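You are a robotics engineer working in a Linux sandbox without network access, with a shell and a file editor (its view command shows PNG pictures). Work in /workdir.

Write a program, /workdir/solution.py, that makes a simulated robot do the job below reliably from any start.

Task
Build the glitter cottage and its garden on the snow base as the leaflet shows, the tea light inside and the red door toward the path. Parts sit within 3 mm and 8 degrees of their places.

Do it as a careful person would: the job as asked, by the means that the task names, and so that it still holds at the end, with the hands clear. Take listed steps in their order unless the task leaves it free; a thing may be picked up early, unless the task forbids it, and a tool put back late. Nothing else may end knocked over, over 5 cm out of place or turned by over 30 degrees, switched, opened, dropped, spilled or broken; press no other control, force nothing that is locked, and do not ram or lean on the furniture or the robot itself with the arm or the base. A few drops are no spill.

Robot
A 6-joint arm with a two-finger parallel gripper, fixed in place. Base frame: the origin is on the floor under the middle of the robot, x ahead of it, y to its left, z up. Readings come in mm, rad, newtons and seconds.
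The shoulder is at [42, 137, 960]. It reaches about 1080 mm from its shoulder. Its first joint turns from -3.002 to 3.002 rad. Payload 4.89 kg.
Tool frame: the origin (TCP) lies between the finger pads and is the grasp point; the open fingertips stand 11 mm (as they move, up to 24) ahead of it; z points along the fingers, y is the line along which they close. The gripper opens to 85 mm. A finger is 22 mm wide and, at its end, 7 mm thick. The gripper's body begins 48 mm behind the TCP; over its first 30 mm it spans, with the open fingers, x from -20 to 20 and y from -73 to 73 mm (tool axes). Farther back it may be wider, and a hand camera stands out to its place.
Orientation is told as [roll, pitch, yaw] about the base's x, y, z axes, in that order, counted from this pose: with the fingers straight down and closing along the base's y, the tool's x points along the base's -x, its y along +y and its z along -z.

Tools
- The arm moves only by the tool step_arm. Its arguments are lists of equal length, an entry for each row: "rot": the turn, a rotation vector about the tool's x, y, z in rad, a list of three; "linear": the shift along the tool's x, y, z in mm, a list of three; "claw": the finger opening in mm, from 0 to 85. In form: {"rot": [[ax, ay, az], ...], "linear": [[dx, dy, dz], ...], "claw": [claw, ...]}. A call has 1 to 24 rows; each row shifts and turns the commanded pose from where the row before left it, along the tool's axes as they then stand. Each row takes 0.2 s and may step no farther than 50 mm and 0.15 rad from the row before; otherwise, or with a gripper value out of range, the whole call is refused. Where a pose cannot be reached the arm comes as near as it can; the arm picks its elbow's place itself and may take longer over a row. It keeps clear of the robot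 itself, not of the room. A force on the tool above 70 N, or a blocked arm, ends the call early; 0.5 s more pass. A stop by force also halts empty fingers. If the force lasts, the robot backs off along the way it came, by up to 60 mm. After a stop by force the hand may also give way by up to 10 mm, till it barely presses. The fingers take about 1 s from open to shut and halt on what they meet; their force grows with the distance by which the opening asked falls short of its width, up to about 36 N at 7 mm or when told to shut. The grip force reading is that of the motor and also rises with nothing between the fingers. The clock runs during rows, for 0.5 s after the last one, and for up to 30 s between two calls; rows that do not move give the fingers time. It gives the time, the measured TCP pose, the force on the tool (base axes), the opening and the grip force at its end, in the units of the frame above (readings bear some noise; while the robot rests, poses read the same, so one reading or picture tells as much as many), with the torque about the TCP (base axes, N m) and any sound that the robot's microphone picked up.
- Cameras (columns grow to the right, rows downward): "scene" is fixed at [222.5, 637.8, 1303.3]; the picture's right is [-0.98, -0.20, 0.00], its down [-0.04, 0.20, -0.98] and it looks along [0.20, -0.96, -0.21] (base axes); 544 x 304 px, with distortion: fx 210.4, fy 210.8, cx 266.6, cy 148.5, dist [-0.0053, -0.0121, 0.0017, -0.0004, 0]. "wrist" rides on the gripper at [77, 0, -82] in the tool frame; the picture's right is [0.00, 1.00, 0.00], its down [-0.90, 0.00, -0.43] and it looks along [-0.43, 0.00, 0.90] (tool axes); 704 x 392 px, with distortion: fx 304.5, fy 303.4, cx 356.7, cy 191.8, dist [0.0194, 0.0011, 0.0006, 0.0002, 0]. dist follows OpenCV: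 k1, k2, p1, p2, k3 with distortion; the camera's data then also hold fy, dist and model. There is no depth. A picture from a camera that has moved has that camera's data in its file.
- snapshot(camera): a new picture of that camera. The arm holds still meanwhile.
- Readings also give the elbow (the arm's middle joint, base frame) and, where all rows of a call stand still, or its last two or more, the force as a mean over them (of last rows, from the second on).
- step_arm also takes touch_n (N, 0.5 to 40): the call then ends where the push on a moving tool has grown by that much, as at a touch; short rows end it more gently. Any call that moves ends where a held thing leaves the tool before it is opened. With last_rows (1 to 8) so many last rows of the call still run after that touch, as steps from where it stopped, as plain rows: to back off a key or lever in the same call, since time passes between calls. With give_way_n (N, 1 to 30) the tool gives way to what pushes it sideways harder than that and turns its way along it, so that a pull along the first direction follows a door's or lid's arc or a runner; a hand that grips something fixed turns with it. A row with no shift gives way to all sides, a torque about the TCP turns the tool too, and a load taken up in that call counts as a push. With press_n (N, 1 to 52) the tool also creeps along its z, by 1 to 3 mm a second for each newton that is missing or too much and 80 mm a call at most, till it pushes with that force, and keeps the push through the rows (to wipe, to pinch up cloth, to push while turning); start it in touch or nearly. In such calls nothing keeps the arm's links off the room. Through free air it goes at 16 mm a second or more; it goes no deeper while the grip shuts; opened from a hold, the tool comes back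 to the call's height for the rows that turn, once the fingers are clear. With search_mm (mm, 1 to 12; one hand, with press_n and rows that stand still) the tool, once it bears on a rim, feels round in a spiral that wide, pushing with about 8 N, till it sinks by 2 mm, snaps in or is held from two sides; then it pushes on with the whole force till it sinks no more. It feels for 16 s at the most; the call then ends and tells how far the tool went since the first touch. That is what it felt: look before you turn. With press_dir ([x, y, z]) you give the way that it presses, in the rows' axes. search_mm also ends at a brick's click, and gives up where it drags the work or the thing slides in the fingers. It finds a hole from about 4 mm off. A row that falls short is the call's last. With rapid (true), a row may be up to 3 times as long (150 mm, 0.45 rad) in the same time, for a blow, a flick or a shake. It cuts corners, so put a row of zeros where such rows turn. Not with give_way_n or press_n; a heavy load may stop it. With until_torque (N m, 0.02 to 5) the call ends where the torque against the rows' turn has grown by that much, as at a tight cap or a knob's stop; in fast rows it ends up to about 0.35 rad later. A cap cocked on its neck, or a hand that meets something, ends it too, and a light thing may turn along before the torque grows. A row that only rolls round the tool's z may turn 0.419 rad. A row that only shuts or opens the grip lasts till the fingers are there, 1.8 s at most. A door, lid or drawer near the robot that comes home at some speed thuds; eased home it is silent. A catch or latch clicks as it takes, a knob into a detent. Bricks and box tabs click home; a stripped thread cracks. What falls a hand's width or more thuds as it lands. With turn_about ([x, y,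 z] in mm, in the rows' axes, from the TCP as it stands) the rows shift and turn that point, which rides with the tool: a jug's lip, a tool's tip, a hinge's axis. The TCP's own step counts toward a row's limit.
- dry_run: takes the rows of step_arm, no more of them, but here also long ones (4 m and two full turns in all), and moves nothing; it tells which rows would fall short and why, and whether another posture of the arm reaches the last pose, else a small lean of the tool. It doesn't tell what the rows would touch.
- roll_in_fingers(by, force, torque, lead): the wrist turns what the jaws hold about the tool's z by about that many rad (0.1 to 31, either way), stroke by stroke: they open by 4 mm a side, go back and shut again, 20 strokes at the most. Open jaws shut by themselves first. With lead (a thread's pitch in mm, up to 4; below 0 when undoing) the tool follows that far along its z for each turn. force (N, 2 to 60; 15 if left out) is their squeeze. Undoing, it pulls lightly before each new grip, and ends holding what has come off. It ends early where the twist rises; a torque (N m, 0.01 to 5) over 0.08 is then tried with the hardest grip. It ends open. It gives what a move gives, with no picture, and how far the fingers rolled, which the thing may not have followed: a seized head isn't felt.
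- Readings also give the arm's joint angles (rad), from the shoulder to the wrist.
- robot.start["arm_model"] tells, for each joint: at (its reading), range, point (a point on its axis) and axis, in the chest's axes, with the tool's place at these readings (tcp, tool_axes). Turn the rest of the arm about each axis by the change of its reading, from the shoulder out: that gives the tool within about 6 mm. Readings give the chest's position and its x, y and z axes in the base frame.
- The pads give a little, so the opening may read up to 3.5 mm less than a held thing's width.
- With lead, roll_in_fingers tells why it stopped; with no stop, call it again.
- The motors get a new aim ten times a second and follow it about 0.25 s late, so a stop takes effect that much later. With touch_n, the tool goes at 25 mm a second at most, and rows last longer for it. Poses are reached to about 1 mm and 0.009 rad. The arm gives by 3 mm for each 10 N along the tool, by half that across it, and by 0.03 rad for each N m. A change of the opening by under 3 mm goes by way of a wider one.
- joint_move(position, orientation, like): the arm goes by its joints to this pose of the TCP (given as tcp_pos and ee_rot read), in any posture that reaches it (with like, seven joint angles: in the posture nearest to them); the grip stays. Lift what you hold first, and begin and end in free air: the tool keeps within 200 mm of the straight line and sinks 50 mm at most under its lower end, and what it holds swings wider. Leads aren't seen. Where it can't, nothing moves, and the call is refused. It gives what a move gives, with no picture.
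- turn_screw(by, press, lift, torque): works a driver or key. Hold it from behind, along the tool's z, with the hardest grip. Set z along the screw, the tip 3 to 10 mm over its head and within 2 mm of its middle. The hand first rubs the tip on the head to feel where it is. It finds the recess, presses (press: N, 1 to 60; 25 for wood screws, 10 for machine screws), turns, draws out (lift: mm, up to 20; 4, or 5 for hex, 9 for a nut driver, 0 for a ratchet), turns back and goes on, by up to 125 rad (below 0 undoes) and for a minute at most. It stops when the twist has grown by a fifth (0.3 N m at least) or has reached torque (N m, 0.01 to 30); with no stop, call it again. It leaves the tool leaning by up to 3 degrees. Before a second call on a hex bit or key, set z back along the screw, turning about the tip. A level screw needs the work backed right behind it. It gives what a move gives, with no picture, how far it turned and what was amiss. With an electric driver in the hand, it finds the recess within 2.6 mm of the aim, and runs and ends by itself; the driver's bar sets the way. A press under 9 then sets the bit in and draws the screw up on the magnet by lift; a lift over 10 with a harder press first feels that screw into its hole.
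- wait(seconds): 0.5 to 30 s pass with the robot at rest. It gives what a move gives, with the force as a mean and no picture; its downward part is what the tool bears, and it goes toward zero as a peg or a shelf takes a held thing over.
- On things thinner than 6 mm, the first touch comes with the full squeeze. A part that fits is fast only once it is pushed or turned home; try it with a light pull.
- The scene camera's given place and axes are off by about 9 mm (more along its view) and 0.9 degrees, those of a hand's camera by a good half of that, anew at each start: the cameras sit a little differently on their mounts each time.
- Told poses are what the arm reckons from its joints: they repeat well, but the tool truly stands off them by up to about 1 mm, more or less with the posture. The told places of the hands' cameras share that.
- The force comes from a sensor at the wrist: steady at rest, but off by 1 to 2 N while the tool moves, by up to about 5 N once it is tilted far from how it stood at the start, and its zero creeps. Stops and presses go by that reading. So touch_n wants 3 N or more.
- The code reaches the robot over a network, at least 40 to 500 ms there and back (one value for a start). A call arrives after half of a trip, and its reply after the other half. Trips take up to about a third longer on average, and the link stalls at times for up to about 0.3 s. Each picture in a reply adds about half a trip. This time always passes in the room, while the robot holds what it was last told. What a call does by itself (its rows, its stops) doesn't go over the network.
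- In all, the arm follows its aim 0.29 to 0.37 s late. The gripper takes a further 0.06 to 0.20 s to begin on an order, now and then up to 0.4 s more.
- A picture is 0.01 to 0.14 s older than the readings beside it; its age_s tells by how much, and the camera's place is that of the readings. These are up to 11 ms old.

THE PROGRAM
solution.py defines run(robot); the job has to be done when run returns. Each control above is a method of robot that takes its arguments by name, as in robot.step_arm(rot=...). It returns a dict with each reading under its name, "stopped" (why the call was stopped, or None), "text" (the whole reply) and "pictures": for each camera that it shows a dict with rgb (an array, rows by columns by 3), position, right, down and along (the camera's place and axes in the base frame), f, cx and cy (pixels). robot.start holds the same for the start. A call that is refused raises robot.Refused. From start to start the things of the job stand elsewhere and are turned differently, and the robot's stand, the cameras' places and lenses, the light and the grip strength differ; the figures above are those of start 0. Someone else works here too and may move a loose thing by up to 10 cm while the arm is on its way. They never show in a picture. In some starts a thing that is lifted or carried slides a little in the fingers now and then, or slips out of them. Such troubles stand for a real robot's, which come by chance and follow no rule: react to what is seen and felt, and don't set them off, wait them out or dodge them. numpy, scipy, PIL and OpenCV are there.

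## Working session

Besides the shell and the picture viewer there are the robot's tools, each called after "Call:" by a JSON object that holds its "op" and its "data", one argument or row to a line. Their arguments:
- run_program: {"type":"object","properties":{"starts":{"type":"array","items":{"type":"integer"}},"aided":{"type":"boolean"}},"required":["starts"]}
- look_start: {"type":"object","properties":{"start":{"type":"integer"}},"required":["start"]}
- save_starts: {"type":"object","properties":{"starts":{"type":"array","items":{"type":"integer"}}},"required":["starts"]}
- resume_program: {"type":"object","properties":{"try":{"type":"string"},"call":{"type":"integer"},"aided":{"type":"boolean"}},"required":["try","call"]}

Start 0 reads:
clock: 0.0
tcp_pos: [462.3, 187.9, 1064.4]
ee_rot: [0.0, 0.0, 0.0]
contact_force: [0.0, 0.0, 0.0]
torque: [0.0, 0.0, 0.0]
opening: 85.2
finger_force: 0.1
joint angles: [0.131, -0.145, 0.0, 1.906, 1.761, 1.571, 0.131]
elbow: [-2.0, -1.0, 1380.9]
chest position: [0.1, 0.1, 960.2]
chest axes: [[1.0, 0.0, 0.0], [0.0, 1.0, 0.0], [0.0, 0.0, 1.0]]
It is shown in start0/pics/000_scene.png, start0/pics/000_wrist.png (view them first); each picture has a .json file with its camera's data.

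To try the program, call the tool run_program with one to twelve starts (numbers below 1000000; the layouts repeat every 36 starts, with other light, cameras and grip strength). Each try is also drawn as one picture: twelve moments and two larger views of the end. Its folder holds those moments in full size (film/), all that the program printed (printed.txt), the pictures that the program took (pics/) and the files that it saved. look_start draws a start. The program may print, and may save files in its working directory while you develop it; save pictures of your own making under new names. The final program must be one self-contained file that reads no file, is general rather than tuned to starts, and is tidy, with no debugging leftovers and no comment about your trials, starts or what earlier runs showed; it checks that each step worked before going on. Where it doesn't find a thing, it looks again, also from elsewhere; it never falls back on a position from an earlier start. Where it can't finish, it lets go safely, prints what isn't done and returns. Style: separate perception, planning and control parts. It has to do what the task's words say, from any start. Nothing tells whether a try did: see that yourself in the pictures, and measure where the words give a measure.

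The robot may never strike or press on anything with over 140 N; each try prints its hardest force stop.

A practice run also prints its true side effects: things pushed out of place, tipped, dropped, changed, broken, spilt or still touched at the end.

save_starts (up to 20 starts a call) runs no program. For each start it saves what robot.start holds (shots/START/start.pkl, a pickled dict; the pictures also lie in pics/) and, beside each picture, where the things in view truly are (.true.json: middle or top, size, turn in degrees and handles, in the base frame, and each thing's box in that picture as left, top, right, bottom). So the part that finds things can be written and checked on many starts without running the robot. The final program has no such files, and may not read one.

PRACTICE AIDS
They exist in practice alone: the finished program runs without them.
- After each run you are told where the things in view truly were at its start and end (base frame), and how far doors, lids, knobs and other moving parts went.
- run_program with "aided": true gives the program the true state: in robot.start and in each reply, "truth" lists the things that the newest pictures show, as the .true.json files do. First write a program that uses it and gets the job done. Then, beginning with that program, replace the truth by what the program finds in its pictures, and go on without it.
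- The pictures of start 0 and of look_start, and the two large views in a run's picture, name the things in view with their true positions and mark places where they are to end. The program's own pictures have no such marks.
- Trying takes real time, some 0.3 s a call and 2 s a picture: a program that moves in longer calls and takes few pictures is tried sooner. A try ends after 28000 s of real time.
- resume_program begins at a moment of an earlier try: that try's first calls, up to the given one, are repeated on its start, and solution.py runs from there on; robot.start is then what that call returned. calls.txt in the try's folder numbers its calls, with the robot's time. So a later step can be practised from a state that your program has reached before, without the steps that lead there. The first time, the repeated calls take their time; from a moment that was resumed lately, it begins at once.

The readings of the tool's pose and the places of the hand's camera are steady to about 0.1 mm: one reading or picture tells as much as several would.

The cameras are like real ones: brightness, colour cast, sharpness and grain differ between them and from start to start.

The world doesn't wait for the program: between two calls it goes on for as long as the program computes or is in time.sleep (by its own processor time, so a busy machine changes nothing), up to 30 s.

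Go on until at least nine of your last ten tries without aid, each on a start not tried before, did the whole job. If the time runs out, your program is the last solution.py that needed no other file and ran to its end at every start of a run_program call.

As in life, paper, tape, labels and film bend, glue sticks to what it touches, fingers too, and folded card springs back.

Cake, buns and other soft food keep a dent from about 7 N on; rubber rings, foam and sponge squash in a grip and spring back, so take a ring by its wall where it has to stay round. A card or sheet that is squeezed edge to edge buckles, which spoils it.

```bash
cd /workdir && ls -laR . | head -50 && cat start0/pics/*.json; nproc; free -g; python3 -c "import sys, numpy, scipy, cv2; print(sys.version, numpy.__version__, scipy.__version__, cv2.__version__)"
```

```text
.:
total 16
drwxr-xr-x  4 agent agent 4096 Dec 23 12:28 .
drwxr-xr-x 22 root  root  4096 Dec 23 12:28 ..
drwxr-xr-x  2 agent agent 4096 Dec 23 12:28 pics
drwxr-xr-x  3 agent agent 4096 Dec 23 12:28 start0

./pics:
total 8
drwxr-xr-x 2 agent agent 4096 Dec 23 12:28 .
drwxr-xr-x 4 agent agent 4096 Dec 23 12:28 ..

./start0:
total 12
drwxr-xr-x 3 agent agent 4096 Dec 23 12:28 .
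drwxr-xr-x 4 agent agent 4096 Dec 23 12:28 ..
drwxr-xr-x 2 agent agent 4096 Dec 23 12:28 pics

./start0/pics:
total 588
drwxr-xr-x 2 agent agent   4096 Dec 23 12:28 .
drwxr-xr-x 3 agent agent   4096 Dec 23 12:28 ..
-rw-r--r-- 1 agent agent    273 Jan  1  1970 000_scene.json
-rw-r--r-- 1 agent agent 246114 Jan  1  1970 000_scene.png
-rw-r--r-- 1 agent agent    267 Jan  1  1970 000_wrist.json
-rw-r--r-- 1 agent agent 334012 Jan  1  1970 000_wrist.png
{"position": [222.5, 637.8, 1303.3], "right": [-0.9798, -0.2, 0.0], "down": [-0.0412, 0.2018, -0.9786], "along": [0.1957, -0.9588, -0.206], "f": 210.4, "cx": 266.6, "cy": 148.5, "fy": 210.8, "dist": [-0.0053, -0.0121, 0.0017, -0.0004, 0], "model": "radial", "age_s": 0.039}{"position": [385.7, 187.4, 1144.6], "right": [0.0002, 1.0, 0.0001], "down": [0.9035, -0.0003, 0.4285], "along": [0.4285, 0.0, -0.9035], "f": 304.5, "cx": 356.7, "cy": 191.8, "fy": 303.4, "dist": [0.0194, 0.0011, 0.0006, 0.0002, 0], "model": "radial", "age_s": 0.027}2
               total        used        free      shared  buff/cache   available
Mem:               3           0           3           0           0           3
Swap:              0           0           0
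3.13.15 (main, Aug  5 2026, 12:25:43) [GCC 15.3.0] 2.3.5 1.16.1 4.12.0
```

View /workdir/start0/pics/000_scene.png

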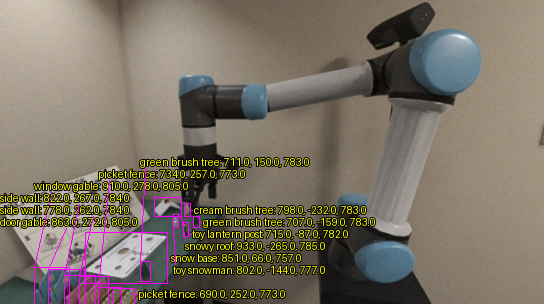

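View /workdir/start0/pics/000_wrist.png

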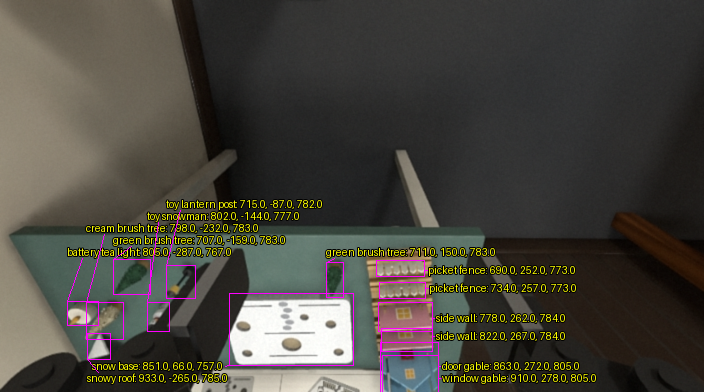

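Call:
{"op": "save_starts", "data": {
  "starts": [0,1,2,3,4,5,6,7,8,9,10,11,12,13,14,15,16,17,18,19]
}}

```text
shots/0: start.pkl, pics/000_scene.true.json, pics/000_wrist.true.json
shots/1: start.pkl, pics/000_scene.true.json, pics/000_wrist.true.json
shots/2: start.pkl, pics/000_scene.true.json, pics/000_wrist.true.json
shots/3: start.pkl, pics/000_scene.true.json, pics/000_wrist.true.json
shots/4: start.pkl, pics/000_scene.true.json, pics/000_wrist.true.json
shots/5: start.pkl, pics/000_scene.true.json, pics/000_wrist.true.json
shots/6: start.pkl, pics/000_scene.true.json, pics/000_wrist.true.json
shots/7: start.pkl, pics/000_scene.true.json, pics/000_wrist.true.json
shots/8: start.pkl, pics/000_scene.true.json, pics/000_wrist.true.json
shots/9: start.pkl, pics/000_scene.true.json, pics/000_wrist.true.json
shots/10: start.pkl, pics/000_scene.true.json, pics/000_wrist.true.json
shots/11: start.pkl, pics/000_scene.true.json, pics/000_wrist.true.json
shots/12: start.pkl, pics/000_scene.true.json, pics/000_wrist.true.json
shots/13: start.pkl, pics/000_scene.true.json, pics/000_wrist.true.json
shots/14: start.pkl, pics/000_scene.true.json, pics/000_wrist.true.json
shots/15: start.pkl, pics/000_scene.true.json, pics/000_wrist.true.json
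shots/16: start.pkl, pics/000_scene.true.json, pics/000_wrist.true.json
shots/17: start.pkl, pics/000_scene.true.json, pics/000_wrist.true.json
shots/18: start.pkl, pics/000_scene.true.json, pics/000_wrist.true.json
shots/19: start.pkl, pics/000_scene.true.json, pics/000_wrist.true.json
```

Call:
{"op": "look_start", "data": {
  "start": 1
}}

```text
clock: 0.0
tcp_pos: [381.2, -293.1, 1061.0]
ee_rot: [0.0, 0.0, 0.0]
contact_force: [0.0, 0.0, 0.0]
torque: [0.0, 0.0, 0.0]
opening: 85.1
finger_force: 0.0
joint angles: [-1.052, -0.168, 0.0, 1.932, 1.765, 1.571, -1.052]
elbow: [31.2, 65.1, 1379.0]
chest position: [0.1, 0.1, 959.9]
chest axes: [[1.0, 0.0004, 0.0], [-0.0004, 1.0, 0.0], [0.0, 0.0, 1.0]]
pictures: runs/002_start1/pics/000_scene.png, runs/002_start1/pics/000_wrist.png
```

```bash
cd /workdir && ls -R shots/0 runs; cat shots/0/pics/000_wrist.true.json; echo; cat shots/0/pics/000_scene.true.json; python3 -c "
import pickle
d=pickle.load(open('shots/0/start.pkl','rb'))
for k,v in d.items():
    if k!='pictures': print(k,':',v)
for c,p in d['pictures'].items():
    print(c,{k:(v if k!='rgb' else v.shape) for k,v in p.items()})
"
```

```text
runs:
002_start1

runs/002_start1:
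pics

runs/002_start1/pics:
000_scene.json
000_scene.png
000_wrist.json
000_wrist.png

shots/0:
pics
start.pkl

shots/0/pics:
000_scene.json
000_scene.png
000_scene.true.json
000_wrist.json
000_wrist.png
000_wrist.true.json
{"time_s": 0.0, "things": [{"name": "snow base", "centre": [851.0, 66.0, 757.0], "size": [220.0, 160.0, 14.0], "yaw": -89.0, "tilt": 0, "foot_top_z": [750.0, 764.0], "box": [229, 293, 353, 365]}, {"name": "door gable", "centre": [863.0, 272.0, 805.0], "size": [90.0, 5.0, 100.0], "yaw": -83.0, "tilt": 2, "foot_top_z": [755.0, 855.0], "box": [380, 342, 438, 392]}, {"name": "window gable", "centre": [910.0, 278.0, 805.0], "size": [90.0, 3.0, 100.0], "yaw": -83.0, "tilt": 2, "foot_top_z": [755.0, 855.0], "box": [382, 355, 438, 393]}, {"name": "side wall", "centre": [778.0, 262.0, 784.0], "size": [80.0, 3.0, 58.0], "yaw": -83.0, "tilt": 2, "foot_top_z": [755.0, 813.0], "box": [378, 302, 432, 331]}, {"name": "picket fence", "centre": [690.0, 252.0, 773.0], "size": [70.0, 3.0, 36.0], "yaw": -83.0, "tilt": 0, "foot_top_z": [755.0, 791.0], "box": [376, 260, 424, 276]}, {"name": "side wall", "centre": [822.0, 267.0, 784.0], "size": [80.0, 3.0, 58.0], "yaw": -83.0, "tilt": 2, "foot_top_z": [755.0, 813.0], "box": [381, 328, 432, 351]}, {"name": "picket fence", "centre": [734.0, 257.0, 773.0], "size": [70.0, 3.0, 36.0], "yaw": -83.0, "tilt": 0, "foot_top_z": [755.0, 791.0], "box": [379, 282, 425, 298]}, {"name": "snowy roof", "centre": [933.0, -265.0, 785.0], "size": [110.0, 92.0, 69.0], "yaw": 56.0, "tilt": 0, "foot_top_z": [750.0, 819.0], "box": [87, 333, 110, 359]}, {"name": "battery tea light", "centre": [805.0, -287.0, 767.0], "size": [36.0, 36.0, 34.0], "yaw": 24.0, "tilt": 0, "foot_top_z": [750.0, 784.0], "box": [67, 301, 98, 325]}, {"name": "green brush tree",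 "centre": [711.0, 150.0, 783.0], "size": [26.0, 26.0, 66.0], "yaw": 36.0, "tilt": 0, "foot_top_z": [750.0, 816.0], "box": [326, 262, 343, 297]}, {"name": "green brush tree", "centre": [707.0, -159.0, 783.0], "size": [26.0, 26.0, 66.0], "yaw": -12.0, "tilt": 0, "foot_top_z": [750.0, 816.0], "box": [113, 259, 150, 294]}, {"name": "cream brush tree", "centre": [798.0, -232.0, 783.0], "size": [26.0, 26.0, 66.0], "yaw": 101.0, "tilt": 0, "foot_top_z": [750.0, 816.0], "box": [86, 302, 123, 339]}, {"name": "toy snowman", "centre": [802.0, -144.0, 777.0], "size": [27.0, 27.0, 54.0], "yaw": -104.0, "tilt": 0, "foot_top_z": [750.0, 804.0], "box": [147, 302, 169, 331]}, {"name": "toy lantern post", "centre": [715.0, -87.0, 782.0], "size": [15.0, 15.0, 64.0], "yaw": -122.0, "tilt": 0, "foot_top_z": [750.0, 814.0], "box": [166, 265, 195, 298]}]}
{"time_s": 0.0, "things": [{"name": "snow base", "centre": [851.0, 66.0, 757.0], "size": [220.0, 160.0, 14.0], "yaw": -89.0, "tilt": 0, "foot_top_z": [750.0, 764.0], "box": [85, 232, 167, 283]}, {"name": "door gable", "centre": [863.0, 272.0, 805.0], "size": [90.0, 5.0, 100.0], "yaw": -83.0, "tilt": 2, "foot_top_z": [755.0, 855.0], "box": [48, 269, 84, 314]}, {"name": "window gable", "centre": [910.0, 278.0, 805.0], "size": [90.0, 3.0, 100.0], "yaw": -83.0, "tilt": 2, "foot_top_z": [755.0, 855.0], "box": [34, 267, 69, 312]}, {"name": "side wall", "centre": [778.0, 262.0, 784.0], "size": [80.0, 3.0, 58.0], "yaw": -83.0, "tilt": 2, "foot_top_z": [755.0, 813.0], "box": [79, 276, 108, 316]}, {"name": "picket fence", "centre": [690.0, 252.0, 773.0], "size": [70.0, 3.0, 36.0], "yaw": -83.0, "tilt": 0, "foot_top_z": [755.0, 791.0], "box": [113, 288, 134, 318]}, {"name": "side wall", "centre": [822.0, 267.0, 784.0], "size": [80.0, 3.0, 58.0], "yaw":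 -83.0, "tilt": 2, "foot_top_z": [755.0, 813.0], "box": [64, 275, 95, 315]}, {"name": "picket fence", "centre": [734.0, 257.0, 773.0], "size": [70.0, 3.0, 36.0], "yaw": -83.0, "tilt": 0, "foot_top_z": [755.0, 791.0], "box": [98, 287, 121, 316]}, {"name": "snowy roof", "centre": [933.0, -265.0, 785.0], "size": [110.0, 92.0, 69.0], "yaw": 56.0, "tilt": 0, "foot_top_z": [750.0, 819.0], "box": [154, 197, 181, 216]}, {"name": "battery tea light", "centre": [805.0, -287.0, 767.0], "size": [36.0, 36.0, 34.0], "yaw": 24.0, "tilt": 0, "foot_top_z": [750.0, 784.0]}, {"name": "green brush tree", "centre": [711.0, 150.0, 783.0], "size": [26.0, 26.0, 66.0], "yaw": 36.0, "tilt": 0, "foot_top_z": [750.0, 816.0], "box": [140, 261, 150, 281]}, {"name": "green brush tree", "centre": [707.0, -159.0, 783.0], "size": [26.0, 26.0, 66.0], "yaw": -12.0, "tilt": 0, "foot_top_z": [750.0, 816.0], "box": [193, 216, 199, 227]}, {"name": "cream brush tree", "centre": [798.0, -232.0, 783.0], "size": [26.0, 26.0, 66.0], "yaw": 101.0, "tilt": 0, "foot_top_z": [750.0, 816.0], "box": [184, 203, 190, 216]}, {"name": "toy snowman", "centre": [802.0, -144.0, 777.0], "size": [27.0, 27.0, 54.0], "yaw": -104.0, "tilt": 0, "foot_top_z": [750.0, 804.0], "box": [173, 214, 178, 227]}, {"name": "toy lantern post", "centre": [715.0, -87.0, 782.0], "size": [15.0, 15.0, 64.0], "yaw": -122.0, "tilt": 0, "foot_top_z": [750.0, 814.0], "box": [183, 222, 188, 236]}]}stopped : None
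text : clock: 0.0
tcp_pos: [462.3, 187.9, 1064.4]
ee_rot: [0.0, 0.0, 0.0]
contact_force: [0.0, 0.0, 0.0]
torque: [0.0, 0.0, 0.0]
opening: 85.2
finger_force: 0.1
joint angles: [0.131, -0.145, 0.0, 1.906, 1.761, 1.571, 0.131]
elbow: [-2.0, -1.0, 1380.9]
chest position: [0.1, 0.1, 960.2]
chest axes: [[1.0, 0.0, 0.0], [0.0, 1.0, 0.0], [0.0, 0.0, 1.0]]
clock : 0.0
tcp_pos : [462.3, 187.9, 1064.4]
ee_rot : [0.0, 0.0, 0.0]
contact_force : [0.0, 0.0, 0.0]
torque : [0.0, 0.0, 0.0]
opening : 85.2
finger_force : 0.1
joint angles : [0.131, -0.145, 0.0, 1.906, 1.761, 1.571, 0.131]
elbow : [-2.0, -1.0, 1380.9]
chest position : [0.1, 0.1, 960.2]
chest axes : [[1.0, 0.0, 0.0], [0.0, 1.0, 0.0], [0.0, 0.0, 1.0]]
arm_model : {'at': [0.13038, -0.14504, 0.0, 1.90573, 1.76034, 1.57062, 0.1309], 'range': [[-2.96706, 2.96706], [-1.65806, 1.95477], [0.0, 0.0], [0.03491, 2.86234], [-1.15192, 4.76475], [-2.96706, 2.96706], [-3.05433, 3.05433]], 'point': [[60.0, 0.0, 0.0], [42.1, 136.8, 0.0], [42.1, 136.8, 0.0], [-1.8, -1.0, 420.5], [379.9, 49.0, 346.5], [363.4, 174.9, 346.5], [462.5, 188.0, 246.5]], 'axis': [[0.0, 0.0, 1.0], [-0.13, 0.9915, 0.0], [0.0, 0.0, 0.0], [-0.13, 0.9915, 0.0], [0.13, -0.9915, 0.0], [-0.9915, -0.13, 0.0005], [-0.0005, 0.0001, -1.0]], 'slides': [False, False, False, False, False, False, False], 'tcp': [462.4, 188.0, 104.4], 'tool_axes': [[-1.0, 0.0005, 0.0005], [0.0005, 1.0, 0.0001], [-0.0005, 0.0001, -1.0]]}
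scene {'position': array([ 222.5,  637.8, 1303.3]), 'right': array([-0.9798, -0.2   ,  0.    ]), 'down': array([-0.0412,  0.2018, -0.9786]), 'along': array([ 0.1957, -0.9588, -0.206 ]), 'f': 210.4, 'cx': 266.6, 'cy': 148.5, 'fy': 210.8, 'dist': array([-0.0053, -0.0121,  0.0017, -0.0004,  0.    ]), 'model': 'radial', 'age_s': 0.039, 'rgb': (304, 544, 3)}
wrist {'position': array([ 385.7,  187.4, 1144.6]), 'right': array([2.e-04, 1.e+00, 1.e-04]), 'down': array([ 9.035e-01, -3.000e-04,  4.285e-01]), 'along': array([ 0.4285,  0.    , -0.9035]), 'f': 304.5, 'cx': 356.7, 'cy': 191.8, 'fy': 303.4, 'dist': array([0.0194, 0.0011, 0.0006, 0.0002, 0.    ]), 'model': 'radial', 'age_s': 0.027, 'rgb': (392, 704, 3)}
```

View /workdir/runs/002_start1/pics/000_scene.png

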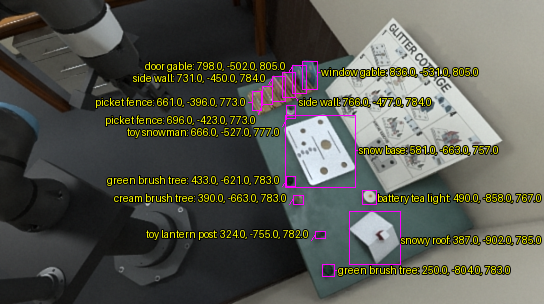

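View /workdir/runs/002_start1/pics/000_wrist.png

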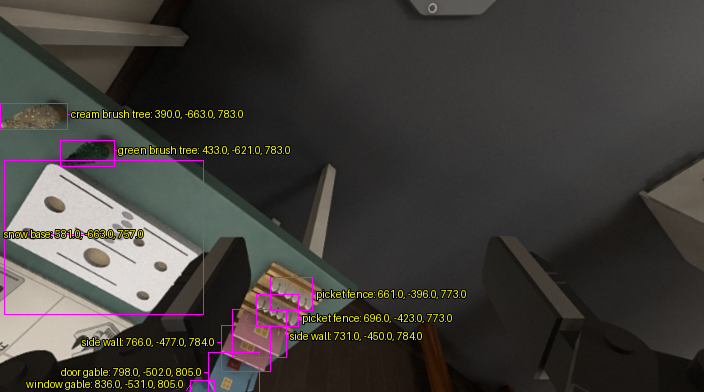

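Call:
{"op": "save_starts", "data": {
  "starts": [20,21,22,23,24,25,26,27,28,29,30,31,32,33,34,35]
}}

```text
shots/20: start.pkl, pics/000_scene.true.json, pics/000_wrist.true.json
shots/21: start.pkl, pics/000_scene.true.json, pics/000_wrist.true.json
shots/22: start.pkl, pics/000_scene.true.json, pics/000_wrist.true.json
shots/23: start.pkl, pics/000_scene.true.json, pics/000_wrist.true.json
shots/24: start.pkl, pics/000_scene.true.json, pics/000_wrist.true.json
shots/25: start.pkl, pics/000_scene.true.json, pics/000_wrist.true.json
shots/26: start.pkl, pics/000_scene.true.json, pics/000_wrist.true.json
shots/27: start.pkl, pics/000_scene.true.json, pics/000_wrist.true.json
shots/28: start.pkl, pics/000_scene.true.json, pics/000_wrist.true.json
shots/29: start.pkl, pics/000_scene.true.json, pics/000_wrist.true.json
shots/30: start.pkl, pics/000_scene.true.json, pics/000_wrist.true.json
shots/31: start.pkl, pics/000_scene.true.json, pics/000_wrist.true.json
shots/32: start.pkl, pics/000_scene.true.json, pics/000_wrist.true.json
shots/33: start.pkl, pics/000_scene.true.json, pics/000_wrist.true.json
shots/34: start.pkl, pics/000_scene.true.json, pics/000_wrist.true.json
shots/35: start.pkl, pics/000_scene.true.json, pics/000_wrist.true.json
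```

```bash
cd /workdir && mkdir -p dev view && cat > dev/sheet.py <<'E'
import pickle, cv2, numpy as np, json
for cam in ['scene','wrist']:
  for g in range(3):
    ims=[]
    for s in range(g*12,g*12+12):
        d=pickle.load(open(f'shots/{s}/start.pkl','rb'))
        im=d['pictures'][cam]['rgb'][:,:,::-1].copy()
        im=cv2.resize(im,(544,304))
        cv2.putText(im,str(s),(5,20),0,0.7,(0,255,255),2)
        ims.append(im)
    cv2.imwrite(f'view/{cam}{g}.png',np.vstack([np.hstack(ims[i:i+3]) for i in range(0,12,3)]))
for s in range(36):
    d=pickle.load(open(f'shots/{s}/start.pkl','rb'))
    T={}
    for cam in ['scene','wrist']:
        for t in json.load(open(f'shots/{s}/pics/000_{cam}.true.json'))['things']:
            T[(t['name'],tuple(t['centre']))]=t
    b=[t for t in T.values() if t['name']=='snow base']
    print(s,d['tcp_pos'],d['ee_rot'],d['pictures']['scene']['position'],d['pictures']['scene']['rgb'].shape,d['pictures']['wrist']['rgb'].shape,round(d['pictures']['wrist']['f']),len(T),[(x['centre'],x['yaw'],x['size']) for x in b], d['chest_position'] if 'chest_position' in d else d['chest position'])
E
python3 dev/sheet.py
```

```text
0 [462.3, 187.9, 1064.4] [0.0, 0.0, 0.0] [ 222.5  637.8 1303.3] (304, 544, 3) (392, 704, 3) 304 14 [([851.0, 66.0, 757.0], -89.0, [220.0, 160.0, 14.0])] [0.1, 0.1, 960.2]
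1 [381.2, -293.1, 1061.0] [0.0, 0.0, 0.0] [ 224.7 -647.9 1454.3] (304, 544, 3) (392, 704, 3) 304 14 [([581.0, -663.0, 757.0], -135.0, [220.0, 160.0, 14.0])] [0.1, 0.1, 959.9]
2 [530.7, -179.0, 1010.2] [0.0, 0.0, 0.0] [ 400.7  491.2 1457.3] (304, 544, 3) (392, 704, 3) 304 14 [([779.0, 133.0, 757.0], -177.0, [220.0, 160.0, 14.0])] [-0.1, 0.2, 959.9]
3 [555.9, 80.9, 992.0] [0.0, 0.0, 0.0] [  57.6  498.8 1455.7] (304, 544, 3) (392, 704, 3) 304 16 [([714.0, -151.0, 757.0], -88.0, [220.0, 160.0, 14.0])] [-0.2, 0.0, 960.0]
4 [480.4, 231.4, 1059.5] [0.0, 0.002, 0.0] [ 402.2  642.7 1456.2] (304, 544, 3) (392, 704, 3) 304 14 [([859.0, -27.0, 757.0], 4.0, [220.0, 160.0, 14.0])] [0.1, 0.1, 959.9]
5 [607.8, -180.1, 1064.0] [0.0, 0.0, 0.0] [ 397.7  492.  1456.8] (304, 544, 3) (392, 704, 3) 304 16 [([758.0, -150.0, 757.0], -85.0, [220.0, 160.0, 14.0])] [-0.1, 0.2, 960.1]
6 [442.7, -171.9, 1091.3] [-0.002, -0.004, 0.0] [  59.1  498.2 1457.3] (304, 544, 3) (392, 704, 3) 304 14 [([962.0, 77.0, 757.0], -89.0, [220.0, 160.0, 14.0])] [0.0, -0.2, 960.1]
7 [323.3, -214.9, 1032.6] [0.002, 0.0, 0.0] [ 404.2  490.9 1298. ] (304, 544, 3) (392, 704, 3) 304 14 [([791.0, 45.0, 757.0], -90.0, [220.0, 160.0, 14.0])] [-0.1, 0.1, 960.0]
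8 [593.2, -206.7, 1041.8] [0.0, 0.0, 0.0] [  50.9  638.6 1460.8] (304, 544, 3) (392, 704, 3) 304 14 [([892.0, 62.0, 757.0], -172.0, [220.0, 160.0, 14.0])] [-0.0, 0.0, 960.0]
9 [393.9, -264.1, 1016.9] [0.0, 0.0, 0.0] [ 224.6  640.7 1298.4] (304, 544, 3) (392, 704, 3) 304 14 [([896.0, 78.0, 757.0], -94.0, [220.0, 160.0, 14.0])] [-0.2, -0.1, 959.9]
10 [413.2, -149.0, 995.4] [0.0, 0.0, 0.002] [ 403.1 -500.5 1453.6] (304, 544, 3) (392, 704, 3) 304 14 [([473.0, -665.0, 757.0], -138.0, [220.0, 160.0, 14.0])] [0.1, -0.1, 960.0]
11 [454.4, 423.9, 1002.0] [0.0, -0.002, 0.0] [  58.2  495.3 1297.3] (304, 544, 3) (392, 704, 3) 304 15 [([797.0, -4.0, 757.0], -86.0, [220.0, 160.0, 14.0])] [-0.1, -0.0, 959.8]
12 [285.2, 343.8, 1022.5] [0.0, 0.002, 0.0] [ 402.5  493.6 1295.7] (304, 544, 3) (392, 704, 3) 304 14 [([862.0, 112.0, 757.0], -6.0, [220.0, 160.0, 14.0])] [0.0, 0.1, 960.2]
13 [586.3, 123.4, 1024.9] [-0.002, 0.0, 0.0] [  61.2  645.5 1302. ] (304, 544, 3) (392, 704, 3) 304 15 [([762.0, 108.0, 757.0], 88.0, [220.0, 160.0, 14.0])] [-0.2, -0.1, 960.1]
14 [547.8, 297.2, 1091.3] [0.0, -0.002, 0.002] [ 229.6  493.6 1300.7] (304, 544, 3) (392, 704, 3) 304 15 [([900.0, 40.0, 757.0], -90.0, [220.0, 160.0, 14.0])] [0.0, -0.1, 960.0]
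15 [490.1, 341.8, 1069.8] [0.0, 0.0, 0.0] [  61.2  500.2 1299.7] (304, 544, 3) (392, 704, 3) 304 14 [([904.0, 28.0, 757.0], -88.0, [220.0, 160.0, 14.0])] [-0.1, 0.2, 960.3]
16 [350.9, -319.1, 1087.1] [0.002, 0.0, 0.0] [ 408.7  643.1 1459.6] (304, 544, 3) (392, 704, 3) 304 14 [([950.0, 26.0, 757.0], -82.0, [220.0, 160.0, 14.0])] [0.1, 0.2, 960.1]
17 [552.4, -93.4, 1091.5] [0.0, 0.002, 0.0] [ 224.   490.9 1458.4] (304, 544, 3) (392, 704, 3) 304 14 [([864.0, 17.0, 757.0], -89.0, [220.0, 160.0, 14.0])] [0.1, 0.0, 960.2]
18 [372.2, 272.5, 1034.0] [0.0, 0.002, 0.0] [ 404.1  640.7 1458.7] (304, 544, 3) (392, 704, 3) 304 14 [([758.0, 39.0, 757.0], -178.0, [220.0, 160.0, 14.0])] [-0.0, 0.1, 960.0]
19 [390.3, 211.1, 1081.4] [0.0, -0.002, 0.0] [ 398.   495.9 1454.5] (304, 544, 3) (392, 704, 3) 304 14 [([886.0, 114.0, 757.0], 92.0, [220.0, 160.0, 14.0])] [0.0, -0.0, 960.0]
20 [432.3, -411.6, 1080.7] [0.0, -0.002, -0.001] [ 219.7  639.6 1458.5] (304, 544, 3) (392, 704, 3) 304 14 [([710.0, -270.0, 757.0], -87.0, [220.0, 160.0, 14.0])] [0.0, -0.1, 960.1]
21 [525.3, 351.0, 1006.7] [0.0, 0.0, 0.0] [  60.9  495.7 1301. ] (304, 544, 3) (392, 704, 3) 304 15 [([812.0, 22.0, 757.0], -92.0, [220.0, 160.0, 14.0])] [-0.0, -0.0, 959.8]
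22 [263.7, -519.8, 1027.1] [0.002, 0.0, 0.002] [ 400.2 -646.8 1453.7] (304, 544, 3) (392, 704, 3) 304 14 [([577.0, -562.0, 757.0], -124.0, [220.0, 160.0, 14.0])] [0.1, 0.0, 959.9]
23 [440.6, -116.6, 1060.4] [-0.002, -0.002, 0.0] [  60.2  645.1 1299.9] (304, 544, 3) (392, 704, 3) 304 15 [([694.0, -155.0, 757.0], -94.0, [220.0, 160.0, 14.0])] [0.0, -0.2, 960.0]
24 [433.5, 433.0, 1053.3] [0.0, 0.0, 0.0] [ 399.6  641.9 1296.5] (304, 544, 3) (392, 704, 3) 304 13 [([892.0, 112.0, 757.0], 115.0, [220.0, 160.0, 14.0])] [-0.0, 0.1, 960.1]
25 [433.5, -305.2, 1077.8] [0.0, 0.0, 0.002] [  56.8 -648.3 1455.3] (304, 544, 3) (392, 704, 3) 304 15 [([382.0, -749.0, 757.0], -135.0, [220.0, 160.0, 14.0])] [0.0, -0.2, 960.0]
26 [376.4, -242.3, 1027.6] [-0.001, 0.0, 0.0] [ 228.9  641.7 1302.1] (304, 544, 3) (392, 704, 3) 304 14 [([762.0, 24.0, 757.0], -89.0, [220.0, 160.0, 14.0])] [0.1, 0.2, 959.9]
27 [432.3, -203.7, 1064.6] [-0.003, 0.004, 0.0] [ 218.9  637.5 1303.9] (304, 544, 3) (392, 704, 3) 304 14 [([801.0, -40.0, 757.0], -95.0, [220.0, 160.0, 14.0])] [0.0, 0.1, 960.1]
28 [492.3, -233.1, 1045.3] [0.0, 0.002, 0.002] [ 225.   490.4 1299.2] (304, 544, 3) (392, 704, 3) 304 14 [([908.0, 47.0, 757.0], -90.0, [220.0, 160.0, 14.0])] [0.1, 0.1, 959.9]
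29 [537.6, 155.6, 1072.3] [0.003, 0.002, -0.002] [  60.9  503.5 1460.9] (304, 544, 3) (392, 704, 3) 304 14 [([798.0, 143.0, 757.0], 174.0, [220.0, 160.0, 14.0])] [0.1, -0.1, 960.0]
30 [375.3, -287.3, 1056.0] [0.0, 0.0, 0.0] [ 404.3  493.  1456.7] (304, 544, 3) (392, 704, 3) 304 14 [([666.0, -146.0, 757.0], 172.0, [220.0, 160.0, 14.0])] [-0.1, -0.2, 960.0]
31 [400.8, 269.3, 1095.9] [0.0, 0.0, -0.002] [ 398.7  638.8 1460.4] (304, 544, 3) (392, 704, 3) 304 15 [([707.0, -54.0, 757.0], 91.0, [220.0, 160.0, 14.0])] [-0.0, 0.1, 960.0]
32 [313.6, 367.4, 1009.6] [0.0, 0.0, 0.0] [ 398.8  495.5 1454.1] (304, 544, 3) (392, 704, 3) 304 14 [([905.0, 120.0, 757.0], -92.0, [220.0, 160.0, 14.0])] [0.1, -0.1, 959.9]
33 [581.3, 145.4, 1073.2] [-0.004, 0.002, -0.002] [  61.8  500.9 1458.8] (304, 544, 3) (392, 704, 3) 304 15 [([802.0, 83.0, 757.0], -97.0, [220.0, 160.0, 14.0])] [0.1, 0.1, 960.1]
34 [408.8, -151.5, 1032.2] [-0.002, 0.0, 0.0] [  57.9  496.8 1456.9] (304, 544, 3) (392, 704, 3) 304 14 [([880.0, -75.0, 757.0], -95.0, [220.0, 160.0, 14.0])] [-0.1, 0.1, 960.0]
35 [474.1, -208.6, 1086.3] [-0.002, 0.0, 0.0] [ 230.5  496.  1299.8] (304, 544, 3) (392, 704, 3) 304 14 [([900.0, -10.0, 757.0], -90.0, [220.0, 160.0, 14.0])] [-0.1, 0.1, 960.2]
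```

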